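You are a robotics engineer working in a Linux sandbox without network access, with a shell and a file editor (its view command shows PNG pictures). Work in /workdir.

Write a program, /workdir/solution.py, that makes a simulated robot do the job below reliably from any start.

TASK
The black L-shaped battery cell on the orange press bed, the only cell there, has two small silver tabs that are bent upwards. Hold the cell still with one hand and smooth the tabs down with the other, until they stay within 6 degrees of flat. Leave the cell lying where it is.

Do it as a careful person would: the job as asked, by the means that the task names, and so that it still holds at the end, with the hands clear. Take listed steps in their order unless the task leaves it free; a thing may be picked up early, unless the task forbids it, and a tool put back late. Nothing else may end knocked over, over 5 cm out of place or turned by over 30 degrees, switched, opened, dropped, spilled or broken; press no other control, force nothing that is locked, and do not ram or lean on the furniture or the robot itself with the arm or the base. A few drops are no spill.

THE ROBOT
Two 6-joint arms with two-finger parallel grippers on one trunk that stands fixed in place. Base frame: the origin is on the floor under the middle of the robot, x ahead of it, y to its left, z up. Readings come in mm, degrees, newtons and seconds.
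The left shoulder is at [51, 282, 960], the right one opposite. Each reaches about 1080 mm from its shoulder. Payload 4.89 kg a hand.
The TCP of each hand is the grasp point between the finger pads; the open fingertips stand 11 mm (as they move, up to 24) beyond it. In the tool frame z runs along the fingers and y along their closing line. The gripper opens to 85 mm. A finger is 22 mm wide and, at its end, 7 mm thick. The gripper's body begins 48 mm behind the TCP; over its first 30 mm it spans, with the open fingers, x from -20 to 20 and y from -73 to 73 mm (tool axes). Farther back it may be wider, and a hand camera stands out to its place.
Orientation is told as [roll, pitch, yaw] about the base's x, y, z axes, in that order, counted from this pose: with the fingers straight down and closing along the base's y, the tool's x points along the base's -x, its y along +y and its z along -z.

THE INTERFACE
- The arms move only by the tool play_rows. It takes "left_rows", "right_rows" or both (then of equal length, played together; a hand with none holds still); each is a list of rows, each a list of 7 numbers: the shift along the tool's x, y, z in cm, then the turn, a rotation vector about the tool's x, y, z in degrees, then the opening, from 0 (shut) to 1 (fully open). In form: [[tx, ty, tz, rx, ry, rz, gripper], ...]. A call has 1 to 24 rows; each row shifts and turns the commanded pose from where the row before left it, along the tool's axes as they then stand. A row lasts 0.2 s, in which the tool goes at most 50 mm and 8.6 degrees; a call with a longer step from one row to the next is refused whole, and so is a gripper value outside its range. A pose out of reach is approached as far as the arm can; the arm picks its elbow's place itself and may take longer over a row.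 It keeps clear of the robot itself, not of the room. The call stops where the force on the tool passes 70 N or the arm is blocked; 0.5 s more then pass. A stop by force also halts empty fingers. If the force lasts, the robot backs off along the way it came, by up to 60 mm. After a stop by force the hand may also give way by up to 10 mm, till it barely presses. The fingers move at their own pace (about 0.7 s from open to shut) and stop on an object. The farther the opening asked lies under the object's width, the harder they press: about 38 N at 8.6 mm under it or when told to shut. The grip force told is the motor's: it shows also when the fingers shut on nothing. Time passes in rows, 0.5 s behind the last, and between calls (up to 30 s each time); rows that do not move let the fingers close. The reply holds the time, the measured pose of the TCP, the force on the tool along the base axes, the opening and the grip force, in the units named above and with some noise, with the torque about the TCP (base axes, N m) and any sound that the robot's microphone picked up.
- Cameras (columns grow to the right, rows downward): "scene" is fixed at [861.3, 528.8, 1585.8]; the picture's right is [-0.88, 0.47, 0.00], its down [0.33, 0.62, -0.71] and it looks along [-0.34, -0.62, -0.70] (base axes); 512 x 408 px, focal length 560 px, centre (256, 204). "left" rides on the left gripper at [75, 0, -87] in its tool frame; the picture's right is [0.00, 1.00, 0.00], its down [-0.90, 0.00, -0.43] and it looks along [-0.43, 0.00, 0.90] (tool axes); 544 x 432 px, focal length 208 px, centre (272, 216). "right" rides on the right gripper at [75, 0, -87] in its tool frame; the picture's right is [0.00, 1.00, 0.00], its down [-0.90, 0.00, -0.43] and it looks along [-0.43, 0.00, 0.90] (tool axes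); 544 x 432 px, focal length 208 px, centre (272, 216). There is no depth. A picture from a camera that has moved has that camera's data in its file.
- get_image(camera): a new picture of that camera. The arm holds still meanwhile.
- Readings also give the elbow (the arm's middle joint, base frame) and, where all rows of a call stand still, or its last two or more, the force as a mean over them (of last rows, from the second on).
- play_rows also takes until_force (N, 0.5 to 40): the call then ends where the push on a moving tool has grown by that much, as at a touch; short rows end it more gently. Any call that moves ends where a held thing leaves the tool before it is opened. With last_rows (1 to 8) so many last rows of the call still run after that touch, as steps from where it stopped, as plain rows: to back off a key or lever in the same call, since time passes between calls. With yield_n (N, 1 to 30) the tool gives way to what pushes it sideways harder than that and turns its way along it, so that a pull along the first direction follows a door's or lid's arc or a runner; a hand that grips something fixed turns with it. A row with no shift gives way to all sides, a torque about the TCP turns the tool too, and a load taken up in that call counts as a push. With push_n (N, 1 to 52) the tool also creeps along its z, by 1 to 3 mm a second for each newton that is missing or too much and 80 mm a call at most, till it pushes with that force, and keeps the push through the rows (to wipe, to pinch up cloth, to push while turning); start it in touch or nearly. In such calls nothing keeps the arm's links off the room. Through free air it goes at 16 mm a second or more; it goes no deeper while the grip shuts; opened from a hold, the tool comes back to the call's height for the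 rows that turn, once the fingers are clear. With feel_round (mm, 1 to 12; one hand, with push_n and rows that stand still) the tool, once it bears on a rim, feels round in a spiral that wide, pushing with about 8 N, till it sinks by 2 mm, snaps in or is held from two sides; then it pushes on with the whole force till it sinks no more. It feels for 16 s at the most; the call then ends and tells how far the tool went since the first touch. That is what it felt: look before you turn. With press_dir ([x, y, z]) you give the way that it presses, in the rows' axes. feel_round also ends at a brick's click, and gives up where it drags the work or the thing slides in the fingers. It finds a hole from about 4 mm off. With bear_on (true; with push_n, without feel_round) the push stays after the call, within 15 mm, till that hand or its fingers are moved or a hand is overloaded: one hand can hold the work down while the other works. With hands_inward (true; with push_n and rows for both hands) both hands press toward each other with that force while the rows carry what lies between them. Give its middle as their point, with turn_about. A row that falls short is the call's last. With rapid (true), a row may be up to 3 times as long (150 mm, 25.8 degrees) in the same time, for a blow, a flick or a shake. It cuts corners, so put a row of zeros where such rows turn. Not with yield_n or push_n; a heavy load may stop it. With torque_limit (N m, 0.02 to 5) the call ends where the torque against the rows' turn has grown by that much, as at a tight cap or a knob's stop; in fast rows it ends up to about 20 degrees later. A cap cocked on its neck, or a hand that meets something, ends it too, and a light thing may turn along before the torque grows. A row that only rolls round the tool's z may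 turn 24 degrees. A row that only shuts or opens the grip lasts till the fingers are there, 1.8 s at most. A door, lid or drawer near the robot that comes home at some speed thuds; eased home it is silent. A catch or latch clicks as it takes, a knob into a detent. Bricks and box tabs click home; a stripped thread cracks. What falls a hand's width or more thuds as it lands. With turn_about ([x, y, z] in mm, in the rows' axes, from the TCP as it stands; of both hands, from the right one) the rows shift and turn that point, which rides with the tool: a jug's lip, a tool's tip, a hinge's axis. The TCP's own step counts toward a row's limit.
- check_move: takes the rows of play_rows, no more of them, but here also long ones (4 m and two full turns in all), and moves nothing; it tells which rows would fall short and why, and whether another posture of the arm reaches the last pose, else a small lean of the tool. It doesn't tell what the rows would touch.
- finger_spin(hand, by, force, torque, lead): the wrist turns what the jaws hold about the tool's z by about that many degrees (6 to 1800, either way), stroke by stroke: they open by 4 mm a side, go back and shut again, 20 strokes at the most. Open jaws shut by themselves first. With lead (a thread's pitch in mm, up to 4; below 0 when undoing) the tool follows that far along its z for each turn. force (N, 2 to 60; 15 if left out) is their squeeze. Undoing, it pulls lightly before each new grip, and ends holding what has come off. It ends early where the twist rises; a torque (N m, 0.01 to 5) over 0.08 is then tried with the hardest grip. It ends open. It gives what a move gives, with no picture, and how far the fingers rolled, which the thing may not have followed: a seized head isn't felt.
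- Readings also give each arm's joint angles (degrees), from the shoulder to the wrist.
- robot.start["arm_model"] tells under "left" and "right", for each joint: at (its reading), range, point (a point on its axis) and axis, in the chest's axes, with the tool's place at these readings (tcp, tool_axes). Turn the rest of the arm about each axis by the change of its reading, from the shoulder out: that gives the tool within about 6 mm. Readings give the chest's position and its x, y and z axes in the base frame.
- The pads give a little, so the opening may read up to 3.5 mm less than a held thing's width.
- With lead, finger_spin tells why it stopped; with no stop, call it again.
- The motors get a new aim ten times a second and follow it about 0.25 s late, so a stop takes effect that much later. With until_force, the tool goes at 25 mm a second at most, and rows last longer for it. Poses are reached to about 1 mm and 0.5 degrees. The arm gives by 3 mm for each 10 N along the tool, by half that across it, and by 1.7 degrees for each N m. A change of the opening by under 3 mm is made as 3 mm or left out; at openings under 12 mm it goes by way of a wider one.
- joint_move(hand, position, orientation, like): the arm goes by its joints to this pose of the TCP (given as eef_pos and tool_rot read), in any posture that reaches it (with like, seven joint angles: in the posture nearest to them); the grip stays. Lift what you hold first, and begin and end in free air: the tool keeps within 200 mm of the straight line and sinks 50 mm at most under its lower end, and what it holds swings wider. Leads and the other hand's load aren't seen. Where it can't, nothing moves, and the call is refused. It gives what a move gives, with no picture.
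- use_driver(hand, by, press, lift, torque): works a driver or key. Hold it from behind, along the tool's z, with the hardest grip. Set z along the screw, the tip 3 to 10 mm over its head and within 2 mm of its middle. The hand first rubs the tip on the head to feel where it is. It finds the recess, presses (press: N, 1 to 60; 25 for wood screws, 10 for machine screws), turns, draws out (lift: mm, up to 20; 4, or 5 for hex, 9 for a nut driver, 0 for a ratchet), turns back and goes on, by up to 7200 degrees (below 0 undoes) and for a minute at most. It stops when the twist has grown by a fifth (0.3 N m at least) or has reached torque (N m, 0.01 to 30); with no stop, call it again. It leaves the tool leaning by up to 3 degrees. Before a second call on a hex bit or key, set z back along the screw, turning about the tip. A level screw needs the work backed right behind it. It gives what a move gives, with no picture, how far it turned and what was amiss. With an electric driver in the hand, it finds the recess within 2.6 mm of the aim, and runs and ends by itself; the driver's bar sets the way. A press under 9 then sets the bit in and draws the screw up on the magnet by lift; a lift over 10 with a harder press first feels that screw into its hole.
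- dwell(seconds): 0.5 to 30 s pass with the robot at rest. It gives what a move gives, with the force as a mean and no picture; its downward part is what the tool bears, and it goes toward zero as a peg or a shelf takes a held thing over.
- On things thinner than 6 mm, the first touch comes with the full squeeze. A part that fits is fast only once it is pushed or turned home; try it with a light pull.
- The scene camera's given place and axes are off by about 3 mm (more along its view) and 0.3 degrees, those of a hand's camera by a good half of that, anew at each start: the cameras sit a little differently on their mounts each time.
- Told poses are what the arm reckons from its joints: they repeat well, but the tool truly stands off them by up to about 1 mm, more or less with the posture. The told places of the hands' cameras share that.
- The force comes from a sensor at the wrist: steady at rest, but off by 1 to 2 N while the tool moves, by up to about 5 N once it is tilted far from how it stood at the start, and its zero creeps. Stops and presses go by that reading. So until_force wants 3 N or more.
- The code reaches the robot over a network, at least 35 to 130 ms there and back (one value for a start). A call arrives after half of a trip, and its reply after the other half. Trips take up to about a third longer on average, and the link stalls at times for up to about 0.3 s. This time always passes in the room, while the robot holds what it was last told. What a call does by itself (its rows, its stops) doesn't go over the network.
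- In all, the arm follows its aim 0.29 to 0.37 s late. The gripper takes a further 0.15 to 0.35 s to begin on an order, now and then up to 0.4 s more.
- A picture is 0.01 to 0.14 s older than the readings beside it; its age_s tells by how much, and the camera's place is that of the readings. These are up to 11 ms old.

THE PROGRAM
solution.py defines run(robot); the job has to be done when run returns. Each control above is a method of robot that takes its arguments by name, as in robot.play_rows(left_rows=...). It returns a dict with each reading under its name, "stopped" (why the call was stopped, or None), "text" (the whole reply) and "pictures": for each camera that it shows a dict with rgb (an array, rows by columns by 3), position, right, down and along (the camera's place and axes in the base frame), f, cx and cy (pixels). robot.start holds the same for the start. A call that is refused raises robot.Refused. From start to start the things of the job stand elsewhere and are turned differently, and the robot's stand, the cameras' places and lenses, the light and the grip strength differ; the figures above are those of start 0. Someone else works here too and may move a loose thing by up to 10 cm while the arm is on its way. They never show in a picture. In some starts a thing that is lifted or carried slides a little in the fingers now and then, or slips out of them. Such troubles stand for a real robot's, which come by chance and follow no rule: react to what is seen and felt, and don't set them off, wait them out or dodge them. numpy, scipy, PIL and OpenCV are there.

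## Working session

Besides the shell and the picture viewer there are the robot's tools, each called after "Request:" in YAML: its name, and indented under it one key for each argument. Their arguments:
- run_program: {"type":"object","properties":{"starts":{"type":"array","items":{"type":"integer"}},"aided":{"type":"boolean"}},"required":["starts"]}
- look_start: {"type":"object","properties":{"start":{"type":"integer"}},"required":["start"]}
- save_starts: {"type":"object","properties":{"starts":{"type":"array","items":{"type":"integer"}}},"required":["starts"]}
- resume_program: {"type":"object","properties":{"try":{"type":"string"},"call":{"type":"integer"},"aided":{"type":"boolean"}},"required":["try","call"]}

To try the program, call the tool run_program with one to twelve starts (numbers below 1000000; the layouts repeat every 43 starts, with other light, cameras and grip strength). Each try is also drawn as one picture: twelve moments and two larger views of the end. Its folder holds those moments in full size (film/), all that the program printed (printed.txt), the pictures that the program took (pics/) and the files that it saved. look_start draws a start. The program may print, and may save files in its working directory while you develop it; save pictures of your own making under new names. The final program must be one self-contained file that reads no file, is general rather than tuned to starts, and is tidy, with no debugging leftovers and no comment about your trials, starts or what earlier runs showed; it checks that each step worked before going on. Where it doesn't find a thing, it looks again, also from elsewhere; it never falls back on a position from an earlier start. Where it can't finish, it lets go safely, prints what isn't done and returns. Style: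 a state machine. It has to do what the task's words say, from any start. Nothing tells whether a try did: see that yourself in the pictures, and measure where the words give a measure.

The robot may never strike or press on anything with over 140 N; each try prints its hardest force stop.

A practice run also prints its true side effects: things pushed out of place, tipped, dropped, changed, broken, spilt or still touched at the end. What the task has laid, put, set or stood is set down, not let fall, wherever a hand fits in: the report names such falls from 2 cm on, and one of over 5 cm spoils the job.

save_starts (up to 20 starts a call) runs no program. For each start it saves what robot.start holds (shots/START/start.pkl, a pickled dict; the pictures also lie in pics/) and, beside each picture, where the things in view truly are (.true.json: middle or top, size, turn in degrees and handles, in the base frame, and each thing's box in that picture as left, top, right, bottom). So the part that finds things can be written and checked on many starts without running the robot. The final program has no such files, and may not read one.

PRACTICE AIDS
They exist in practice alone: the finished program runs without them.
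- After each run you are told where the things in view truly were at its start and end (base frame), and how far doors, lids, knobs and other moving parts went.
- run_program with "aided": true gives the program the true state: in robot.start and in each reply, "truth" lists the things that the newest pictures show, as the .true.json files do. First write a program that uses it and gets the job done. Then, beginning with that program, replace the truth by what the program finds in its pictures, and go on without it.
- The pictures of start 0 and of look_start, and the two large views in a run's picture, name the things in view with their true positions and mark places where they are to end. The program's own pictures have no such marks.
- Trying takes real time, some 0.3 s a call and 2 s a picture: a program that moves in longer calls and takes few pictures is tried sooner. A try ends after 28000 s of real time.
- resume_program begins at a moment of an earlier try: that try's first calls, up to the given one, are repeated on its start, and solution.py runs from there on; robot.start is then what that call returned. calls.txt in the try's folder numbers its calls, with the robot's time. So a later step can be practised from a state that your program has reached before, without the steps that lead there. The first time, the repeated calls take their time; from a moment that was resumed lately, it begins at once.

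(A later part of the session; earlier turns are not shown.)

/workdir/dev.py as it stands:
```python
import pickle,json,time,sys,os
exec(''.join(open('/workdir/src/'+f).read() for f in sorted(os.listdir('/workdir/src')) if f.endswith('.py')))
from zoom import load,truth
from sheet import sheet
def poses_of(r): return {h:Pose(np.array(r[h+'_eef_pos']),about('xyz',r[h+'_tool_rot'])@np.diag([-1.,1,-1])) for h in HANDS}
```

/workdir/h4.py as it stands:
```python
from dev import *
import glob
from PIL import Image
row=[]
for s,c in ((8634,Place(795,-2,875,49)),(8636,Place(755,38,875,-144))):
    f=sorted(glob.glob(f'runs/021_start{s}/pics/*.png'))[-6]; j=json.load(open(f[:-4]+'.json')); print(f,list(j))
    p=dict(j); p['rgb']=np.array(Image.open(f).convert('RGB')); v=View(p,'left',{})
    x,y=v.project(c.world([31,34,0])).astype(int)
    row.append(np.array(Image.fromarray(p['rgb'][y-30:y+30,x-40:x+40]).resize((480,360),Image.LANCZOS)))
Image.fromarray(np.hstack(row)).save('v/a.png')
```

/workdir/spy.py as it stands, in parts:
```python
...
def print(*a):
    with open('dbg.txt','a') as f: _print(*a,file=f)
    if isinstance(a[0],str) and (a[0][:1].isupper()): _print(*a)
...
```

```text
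truly, parts that move: cell tabs turns from 0 (shut) to 20 (open) degrees: 18 at the start, -4 to 18 on the way, 4.6 at the end; cell tabs turns from 0 (shut) to 20 (open) degrees: 17.4 at the start, 17.4 to 17.4 on the way, 17.4 at the end; cell tabs turns from 0 (shut) to 20 (open) degrees: 12.7 at the start, 12.7 to 12.7 on the way, 12.7 at the end; cell tabs turns from 0 (shut) to 20 (open) degrees: 17.4 at the start, 17.4 to 17.4 on the way, 17.4 at the end; green press button slides from 0 (shut) to 3 (open) mm: -0 at the start, -0 to -0 on the way, -0 at the end; press ram slides from 0 (shut) to 10 (open) mm: 0 at the start, 0 to 0 on the way, 0 at the end; press power switch turns from -22 (shut) to 22 (open) degrees: 22 at the start, 22 to 22 on the way, 22 at the end; counter reset button slides from 0 (shut) to 2 (open) mm: -0 at the start, -0 to -0 on the way, -0 at the end
Done: the tabs stay at 3.8 degrees.

start 12911: the program ran to its end; ended at 74 s after 55 calls; force stops 0; side effects: none; picture: runs/022_start12911/film.png
truly, at the start (base frame, mm): battery cell middle [791.0, 30.0, 877.0], turned -172.0 degrees; cell tabs middle [766.0, -11.0, 878.0], turned to 18.0 degrees (shut 0.0, open 20.0); battery cell middle [680.0, 199.0, 862.0], turned -89.0 degrees; battery cell middle [677.0, 322.0, 862.0], turned -89.0 degrees; cell tabs middle [714.0, 293.0, 863.0], turned to 17.4 degrees (shut 0.0, open 20.0); cell tabs middle [718.0, 169.0, 863.0], turned to 12.7 degrees (shut 0.0, open 20.0); cell tray middle [776.0, 263.0, 861.0], turned -89.0 degrees; battery cell middle [776.0, 325.0, 862.0], turned -88.0 degrees; cell tray middle [776.0, 263.0, 852.0], turned -89.0 degrees; cell tray middle [776.0, 263.0, 842.0],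 turned -89.0 degrees; cell tray middle [776.0, 263.0, 833.0], turned -89.0 degrees; cell tray middle [776.0, 263.0, 823.0], turned -89.0 degrees; cell tabs middle [813.0, 295.0, 863.0], turned to 17.4 degrees (shut 0.0, open 20.0); cell tray middle [776.0, 263.0, 814.0], turned -89.0 degrees; cell tray middle [776.0, 263.0, 804.0], turned -89.0 degrees; green press button middle [718.0, -110.0, 836.0], slid to -0.0 (shut 0.0, open 3.0)
truly, at the end (base frame, mm): battery cell middle [791.0, 30.0, 877.0], turned -172.0 degrees; cell tabs middle [766.0, -11.0, 877.0], turned to 4.6 degrees (shut 0.0, open 20.0); cell tabs middle [718.0, 169.0, 863.0], turned to 12.7 degrees (shut 0.0, open 20.0); battery cell middle [680.0, 199.0, 862.0], turned -89.0 degrees; green press button middle [718.0, -110.0, 836.0], slid to -0.0 (shut 0.0, open 3.0); counter reset button middle [721.0, -58.0, 836.0], slid to -0.0 (shut 0.0, open 2.0); press ram middle [879.0, -50.0, 931.0], slid to 0.0 (shut 0.0, open 10.0); press power switch middle [698.0, -120.0, 789.0], turned to 22.0 degrees (shut -22.0, open 22.0); cell tray middle [776.0, 263.0, 861.0], turned -89.0 degrees; cell tabs middle [714.0, 293.0, 863.0], turned to 17.4 degrees (shut 0.0, open 20.0); cell tray middle [776.0, 263.0, 852.0], turned -89.0 degrees; battery cell middle [878.0, 203.0, 862.0], turned -89.0 degrees; cell tray middle [776.0, 263.0, 842.0], turned -89.0 degrees; battery cell middle [677.0, 322.0, 862.0], turned -89.0 degrees; cell tray middle [776.0, 263.0, 833.0], turned -89.0 degrees; cell tray middle [776.0, 263.0, 823.0], turned -89.0 degrees
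truly, parts that move: cell tabs turns from 0 (shut) to 20 (open) degrees: 18 at the start, -4 to 18 on the way, 4.6 at the end; cell tabs turns from 0 (shut) to 20 (open) degrees: 17.4 at the start, 17.4 to 17.4 on the way, 17.4 at the end; cell tabs turns from 0 (shut) to 20 (open) degrees: 12.7 at the start, 12.7 to 12.7 on the way, 12.7 at the end; cell tabs turns from 0 (shut) to 20 (open) degrees: 17.4 at the start, 17.4 to 17.4 on the way, 17.4 at the end; green press button slides from 0 (shut) to 3 (open) mm: -0 at the start, -0 to -0 on the way, -0 at the end; press ram slides from 0 (shut) to 10 (open) mm: 0 at the start, 0 to 0 on the way, 0 at the end; press power switch turns from -22 (shut) to 22 (open) degrees: 22 at the start, 22 to 22 on the way, 22 at the end; counter reset button slides from 0 (shut) to 2 (open) mm: -0 at the start, -0 to -0 on the way, -0 at the end
Done: the tabs stay at 3.8 degrees.

start 12912: the program ran to its end; ended at 74 s after 55 calls; force stops 0; side effects: none; picture: runs/022_start12912/film.png
truly, at the start (base frame, mm): battery cell middle [754.0, 1.0, 877.0], turned 54.0 degrees; cell tabs middle [742.0, 47.0, 878.0], turned to 18.0 degrees (shut 0.0, open 20.0); battery cell middle [680.0, 199.0, 862.0], turned -89.0 degrees; cell tabs middle [718.0, 169.0, 863.0], turned to 12.7 degrees (shut 0.0, open 20.0); battery cell middle [677.0, 322.0, 862.0], turned -89.0 degrees; cell tabs middle [714.0, 293.0, 863.0], turned to 17.4 degrees (shut 0.0, open 20.0); green press button middle [718.0, -110.0, 836.0], slid to -0.0 (shut 0.0, open 3.0); cell tray middle [776.0, 263.0, 861.0], turned -89.0 degrees; cell tray middle [776.0, 263.0, 852.0], turned -89.0 degrees; battery cell middle [776.0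, 325.0, 862.0], turned -88.0 degrees; cell tray middle [776.0, 263.0, 842.0], turned -89.0 degrees; cell tray middle [776.0, 263.0, 833.0], turned -89.0 degrees; cell tray middle [776.0, 263.0, 823.0], turned -89.0 degrees; cell tabs middle [813.0, 295.0, 863.0], turned to 17.4 degrees (shut 0.0, open 20.0); cell tray middle [776.0, 263.0, 814.0], turned -89.0 degrees; press ram middle [879.0, -50.0, 931.0], slid to 0.0 (shut 0.0, open 10.0)
truly, at the end (base frame, mm): battery cell middle [754.0, 1.0, 877.0], turned 54.0 degrees; cell tabs middle [742.0, 47.0, 877.0], turned to 4.6 degrees (shut 0.0, open 20.0); cell tabs middle [718.0, 169.0, 863.0], turned to 12.7 degrees (shut 0.0, open 20.0); battery cell middle [680.0, 199.0, 862.0], turned -89.0 degrees; green press button middle [718.0, -110.0, 836.0], slid to -0.0 (shut 0.0, open 3.0); counter reset button middle [721.0, -58.0, 836.0], slid to -0.0 (shut 0.0, open 2.0); press ram middle [879.0, -50.0, 931.0], slid to 0.0 (shut 0.0, open 10.0); press power switch middle [698.0, -120.0, 789.0], turned to 22.0 degrees (shut -22.0, open 22.0); cell tray middle [776.0, 263.0, 861.0], turned -89.0 degrees; cell tabs middle [714.0, 293.0, 863.0], turned to 17.4 degrees (shut 0.0, open 20.0); cell tray middle [776.0, 263.0, 852.0], turned -89.0 degrees; battery cell middle [878.0, 203.0, 862.0], turned -89.0 degrees; cell tray middle [776.0, 263.0, 842.0], turned -89.0 degrees; battery cell middle [677.0, 322.0, 862.0], turned -89.0 degrees; cell tray middle [776.0, 263.0, 833.0], turned -89.0 degrees; cell tray middle [776.0, 263.0, 823.0], turned -89.0 degrees
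truly, parts that move: cell tabs turns from 0 (shut) to 20 (open) degrees: 18 at the start, -4 to 18 on the way, 4.6 at the end; cell tabs turns from 0 (shut) to 20 (open) degrees: 12.7 at the start, 12.7 to 12.7 on the way, 12.7 at the end; cell tabs turns from 0 (shut) to 20 (open) degrees: 17.4 at the start, 17.4 to 17.4 on the way, 17.4 at the end; green press button slides from 0 (shut) to 3 (open) mm: -0 at the start, -0 to -0 on the way, -0 at the end; cell tabs turns from 0 (shut) to 20 (open) degrees: 17.4 at the start, 17.4 to 17.4 on the way, 17.4 at the end; press ram slides from 0 (shut) to 10 (open) mm: 0 at the start, 0 to 0 on the way, 0 at the end; press power switch turns from -22 (shut) to 22 (open) degrees: 22 at the start, 22 to 22 on the way, 22 at the end; counter reset button slides from 0 (shut) to 2 (open) mm: -0 at the start, -0 to -0 on the way, -0 at the end
Done: the tabs stay at 5.2 degrees.

start 12913: the program ran to its end; ended at 76 s after 55 calls; force stops 0; side effects: none; picture: runs/022_start12913/film.png
truly, at the start (base frame, mm): battery cell middle [766.0, -15.0, 877.0], turned 139.0 degrees; cell tabs middle [718.0, -23.0, 878.0], turned to 18.0 degrees (shut 0.0, open 20.0); battery cell middle [680.0, 199.0, 862.0], turned -89.0 degrees; cell tabs middle [718.0, 169.0, 863.0], turned to 12.7 degrees (shut 0.0, open 20.0); battery cell middle [677.0, 322.0, 862.0], turned -89.0 degrees; green press button middle [718.0, -110.0, 836.0], slid to -0.0 (shut 0.0, open 3.0); counter reset button middle [721.0, -58.0, 836.0], slid to -0.0 (shut 0.0, open 2.0); cell tray middle [776.0, 263.0, 861.0], turned -89.0 degrees; cell tray middle [776.0, 263.0, 852.0], turned -89.0 degrees; press power switch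 middle [698.0, -120.0, 789.0], turned to 22.0 degrees (shut -22.0, open 22.0); cell tray middle [776.0, 263.0, 842.0], turned -89.0 degrees; battery cell middle [776.0, 325.0, 862.0], turned -88.0 degrees; cell tray middle [776.0, 263.0, 833.0], turned -89.0 degrees; cell tray middle [776.0, 263.0, 823.0], turned -89.0 degrees; cell tray middle [776.0, 263.0, 814.0], turned -89.0 degrees; cell tabs middle [813.0, 295.0, 863.0], turned to 17.4 degrees (shut 0.0, open 20.0)
truly, at the end (base frame, mm): battery cell middle [766.0, -15.0, 877.0], turned 139.0 degrees; cell tabs middle [718.0, -23.0, 877.0], turned to 4.6 degrees (shut 0.0, open 20.0); cell tabs middle [718.0, 169.0, 863.0], turned to 12.7 degrees (shut 0.0, open 20.0); battery cell middle [680.0, 199.0, 862.0], turned -89.0 degrees; green press button middle [718.0, -110.0, 836.0], slid to -0.0 (shut 0.0, open 3.0); counter reset button middle [721.0, -58.0, 836.0], slid to -0.0 (shut 0.0, open 2.0); press ram middle [879.0, -50.0, 931.0], slid to 0.0 (shut 0.0, open 10.0); press power switch middle [698.0, -120.0, 789.0], turned to 22.0 degrees (shut -22.0, open 22.0); cell tray middle [776.0, 263.0, 861.0], turned -89.0 degrees; cell tray middle [776.0, 263.0, 852.0], turned -89.0 degrees; battery cell middle [878.0, 203.0, 862.0], turned -89.0 degrees; cell tray middle [776.0, 263.0, 842.0], turned -89.0 degrees; battery cell middle [677.0, 322.0, 862.0], turned -89.0 degrees; cell tray middle [776.0, 263.0, 833.0], turned -89.0 degrees; cell tray middle [776.0, 263.0, 823.0], turned -89.0 degrees; battery cell middle [776.0, 325.0, 862.0], turned -88.0 degrees
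truly, parts that move: cell tabs turns from 0 (shut) to 20 (open) degrees: 18 at the start, 4.6 to 18 on the way, 4.6 at the end; cell tabs turns from 0 (shut) to 20 (open) degrees: 12.7 at the start, 12.7 to 12.7 on the way, 12.7 at the end; green press button slides from 0 (shut) to 3 (open) mm: -0 at the start, -0 to -0 on the way, -0 at the end; counter reset button slides from 0 (shut) to 2 (open) mm: -0 at the start, -0 to -0 on the way, -0 at the end; press power switch turns from -22 (shut) to 22 (open) degrees: 22 at the start, 22 to 22 on the way, 22 at the end; cell tabs turns from 0 (shut) to 20 (open) degrees: 17.4 at the start, 17.4 to 17.4 on the way, 17.4 at the end; cell tabs turns from 0 (shut) to 20 (open) degrees: 18 at the start, -4 to 18 on the way, 4.6 at the end; press ram slides from 0 (shut) to 10 (open) mm: 0 at the start, 0 to 0 on the way, 0 at the end
Done: the tabs stay at 5.8 degrees.

start 12914: the program ran to its end; ended at 81 s after 55 calls; force stops 0; side effects: none; picture: runs/022_start12914/film.png
truly, at the start (base frame, mm): battery cell middle [837.0, 9.0, 877.0], turned 112.0 degrees; cell tabs middle [791.0, 24.0, 878.0], turned to 18.0 degrees (shut 0.0, open 20.0); battery cell middle [730.0, 199.0, 862.0], turned -89.0 degrees; battery cell middle [727.0, 322.0, 862.0], turned -89.0 degrees; cell tabs middle [764.0, 293.0, 863.0], turned to 17.4 degrees (shut 0.0, open 20.0); cell tabs middle [768.0, 169.0, 863.0], turned to 12.7 degrees (shut 0.0, open 20.0); green press button middle [768.0, -110.0, 836.0], slid to -0.0 (shut 0.0, open 3.0); counter reset button middle [771.0, -58.0, 836.0], slid to -0.0 (shut 0.0, open 2.0); battery cell middle [826.0, 325.0, 862.0], turned -88.0 degrees; cell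 tray middle [826.0, 263.0, 861.0], turned -89.0 degrees; cell tray middle [826.0, 263.0, 852.0], turned -89.0 degrees; cell tray middle [826.0, 263.0, 842.0], turned -89.0 degrees; digital caliper middle [793.0, -440.0, 763.0], turned -167.0 degrees; cell tray middle [826.0, 263.0, 833.0], turned -89.0 degrees; caliper thumb wheel middle [839.0, -434.0, 766.0], turned to 38.2 degrees (shut 0.0, open 360.0); cell tabs middle [863.0, 295.0, 863.0], turned to 17.4 degrees (shut 0.0, open 20.0)
truly, at the end (base frame, mm): battery cell middle [837.0, 9.0, 877.0], turned 112.0 degrees; cell tabs middle [791.0, 24.0, 877.0], turned to 4.6 degrees (shut 0.0, open 20.0); cell tabs middle [768.0, 169.0, 863.0], turned to 12.7 degrees (shut 0.0, open 20.0); battery cell middle [730.0, 199.0, 862.0], turned -89.0 degrees; green press button middle [768.0, -110.0, 836.0], slid to -0.0 (shut 0.0, open 3.0); counter reset button middle [771.0, -58.0, 836.0], slid to -0.0 (shut 0.0, open 2.0); press ram middle [929.0, -50.0, 931.0], slid to 0.0 (shut 0.0, open 10.0); press power switch middle [748.0, -120.0, 789.0], turned to 22.0 degrees (shut -22.0, open 22.0); cell tray middle [826.0, 263.0, 861.0], turned -89.0 degrees; cell tabs middle [764.0, 293.0, 863.0], turned to 17.4 degrees (shut 0.0, open 20.0); cell tray middle [826.0, 263.0, 852.0], turned -89.0 degrees; battery cell middle [928.0, 203.0, 862.0], turned -89.0 degrees; cell tray middle [826.0, 263.0, 842.0], turned -89.0 degrees; battery cell middle [727.0, 322.0, 862.0], turned -89.0 degrees; cell tray middle [826.0, 263.0, 833.0], turned -89.0 degrees; cell tray middle [826.0, 263.0, 823.0], turned -89.0 degrees
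truly, parts that move: cell tabs turns from 0 (shut) to 20 (open) degrees: 18 at the start, -4 to 18 on the way, 4.6 at the end; cell tabs turns from 0 (shut) to 20 (open) degrees: 17.4 at the start, 17.4 to 17.4 on the way, 17.4 at the end; cell tabs turns from 0 (shut) to 20 (open) degrees: 12.7 at the start, 12.7 to 12.7 on the way, 12.7 at the end; green press button slides from 0 (shut) to 3 (open) mm: -0 at the start, -0 to -0 on the way, -0 at the end; counter reset button slides from 0 (shut) to 2 (open) mm: -0 at the start, -0 to -0 on the way, -0 at the end; caliper thumb wheel turns from 0 (shut) to 360 (open) degrees: 38.2 at the start, 38.2 to 38.2 on the way, 38.2 at the end; cell tabs turns from 0 (shut) to 20 (open) degrees: 17.4 at the start, 17.4 to 17.4 on the way, 17.4 at the end; cell tabs turns from 0 (shut) to 20 (open) degrees: 18 at the start, 18 to 18 on the way, 18 at the end
Done: the tabs stay at 4.8 degrees.

start 12916: the program ran to its end; ended at 80 s after 54 calls; force stops 0; side effects: none; picture: runs/022_start12916/film.png
truly, at the start (base frame, mm): battery cell middle [797.0, 48.0, 877.0], turned 145.0 degrees; cell tabs middle [750.0, 35.0, 879.0], turned to 18.0 degrees (shut 0.0, open 20.0); battery cell middle [680.0, 249.0, 862.0], turned -89.0 degrees; battery cell middle [677.0, 372.0, 862.0], turned -89.0 degrees; cell tabs middle [718.0, 219.0, 863.0], turned to 12.7 degrees (shut 0.0, open 20.0); cell tabs middle [714.0, 343.0, 863.0], turned to 17.4 degrees (shut 0.0, open 20.0); cell tray middle [776.0, 313.0, 861.0], turned -89.0 degrees; battery cell middle [776.0, 375.0, 862.0], turned -88.0 degrees; cell tray middle [776.0, 313.0, 852.0], turned -89.0 degrees; cell tray middle [776.0,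 313.0, 842.0], turned -89.0 degrees; cell tabs middle [813.0, 345.0, 863.0], turned to 17.4 degrees (shut 0.0, open 20.0); cell tray middle [776.0, 313.0, 833.0], turned -89.0 degrees; cell tray middle [776.0, 313.0, 823.0], turned -89.0 degrees; cell tray middle [776.0, 313.0, 814.0], turned -89.0 degrees; cell tray middle [776.0, 313.0, 804.0], turned -89.0 degrees; battery cell middle [878.0, 253.0, 862.0], turned -89.0 degrees
truly, at the end (base frame, mm): battery cell middle [797.0, 48.0, 877.0], turned 145.0 degrees; cell tabs middle [750.0, 35.0, 877.0], turned to 4.6 degrees (shut 0.0, open 20.0); cell tabs middle [718.0, 219.0, 863.0], turned to 12.7 degrees (shut 0.0, open 20.0); battery cell middle [680.0, 249.0, 862.0], turned -89.0 degrees; green press button middle [718.0, -60.0, 836.0], slid to -0.0 (shut 0.0, open 3.0); counter reset button middle [721.0, -8.0, 836.0], slid to -0.0 (shut 0.0, open 2.0); press ram middle [879.0, 0.0, 931.0], slid to 0.0 (shut 0.0, open 10.0); press power switch middle [698.0, -70.0, 789.0], turned to 22.0 degrees (shut -22.0, open 22.0); cell tray middle [776.0, 313.0, 861.0], turned -89.0 degrees; cell tray middle [776.0, 313.0, 852.0], turned -89.0 degrees; battery cell middle [878.0, 253.0, 862.0], turned -89.0 degrees; cell tray middle [776.0, 313.0, 842.0], turned -89.0 degrees; battery cell middle [677.0, 372.0, 862.0], turned -89.0 degrees; cell tray middle [776.0, 313.0, 833.0], turned -89.0 degrees; cell tray middle [776.0, 313.0, 823.0], turned -89.0 degrees; cell tabs middle [813.0, 345.0, 863.0], turned to 17.4 degrees (shut 0.0, open 20.0)
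truly, parts that move: cell tabs turns from 0 (shut) to 20 (open) degrees: 18 at the start, -4 to 18 on the way, 4.6 at the end; cell tabs turns from 0 (shut) to 20 (open) degrees: 12.7 at the start, 12.7 to 12.7 on the way, 12.7 at the end; cell tabs turns from 0 (shut) to 20 (open) degrees: 17.4 at the start, 17.4 to 17.4 on the way, 17.4 at the end; cell tabs turns from 0 (shut) to 20 (open) degrees: 17.4 at the start, 17.4 to 17.4 on the way, 17.4 at the end; green press button slides from 0 (shut) to 3 (open) mm: -0 at the start, -0 to -0 on the way, -0 at the end; press ram slides from 0 (shut) to 10 (open) mm: 0 at the start, 0 to 0 on the way, 0 at the end; press power switch turns from -22 (shut) to 22 (open) degrees: 22 at the start, 22 to 22 on the way, 22 at the end; counter reset button slides from 0 (shut) to 2 (open) mm: -0 at the start, -0 to -0 on the way, -0 at the end
Done: the tabs stay at 4.8 degrees.
```

```bash
cd /workdir; cmp solution.py runs/022_start12916/solution.py && echo same; grep -c -i "spy\|truth\|pickle\|open(" solution.py; sed -i 's/for s,c in .*/for s,c in ((12900,Place(834,80,875,175)),(12940,Place(828,-22,875,108))):/; s/021_/022_/' h4.py; python h4.py
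```

```text
same
0
runs/022_start12900/pics/052_left.png ['position', 'right', 'down', 'along', 'f', 'cx', 'cy', 'age_s']
runs/022_start12940/pics/109_right.png ['position', 'right', 'down', 'along', 'f', 'cx', 'cy', 'age_s']
```

View /workdir/v/a.png

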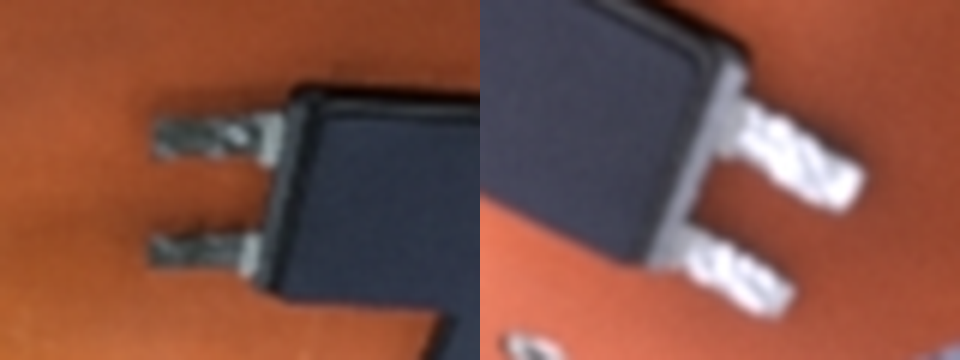

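```bash
cd /workdir && wc -l solution.py && python3 -c "import ast;ast.parse(open('solution.py').read());print('parses')" && grep -nE "open\(|truth|pickle|imwrite|\.save\(|spy" solution.py; ls runs | tail -5; for d in runs/021 runs/022; do ls $d | head -20; done
```

```text
1002 solution.py
parses
022_start12913
022_start12914
022_start12916
022_start12939
022_start12940ls: cannot access 'runs/021': No such file or directory
ls: cannot access 'runs/022': No such file or directory
```

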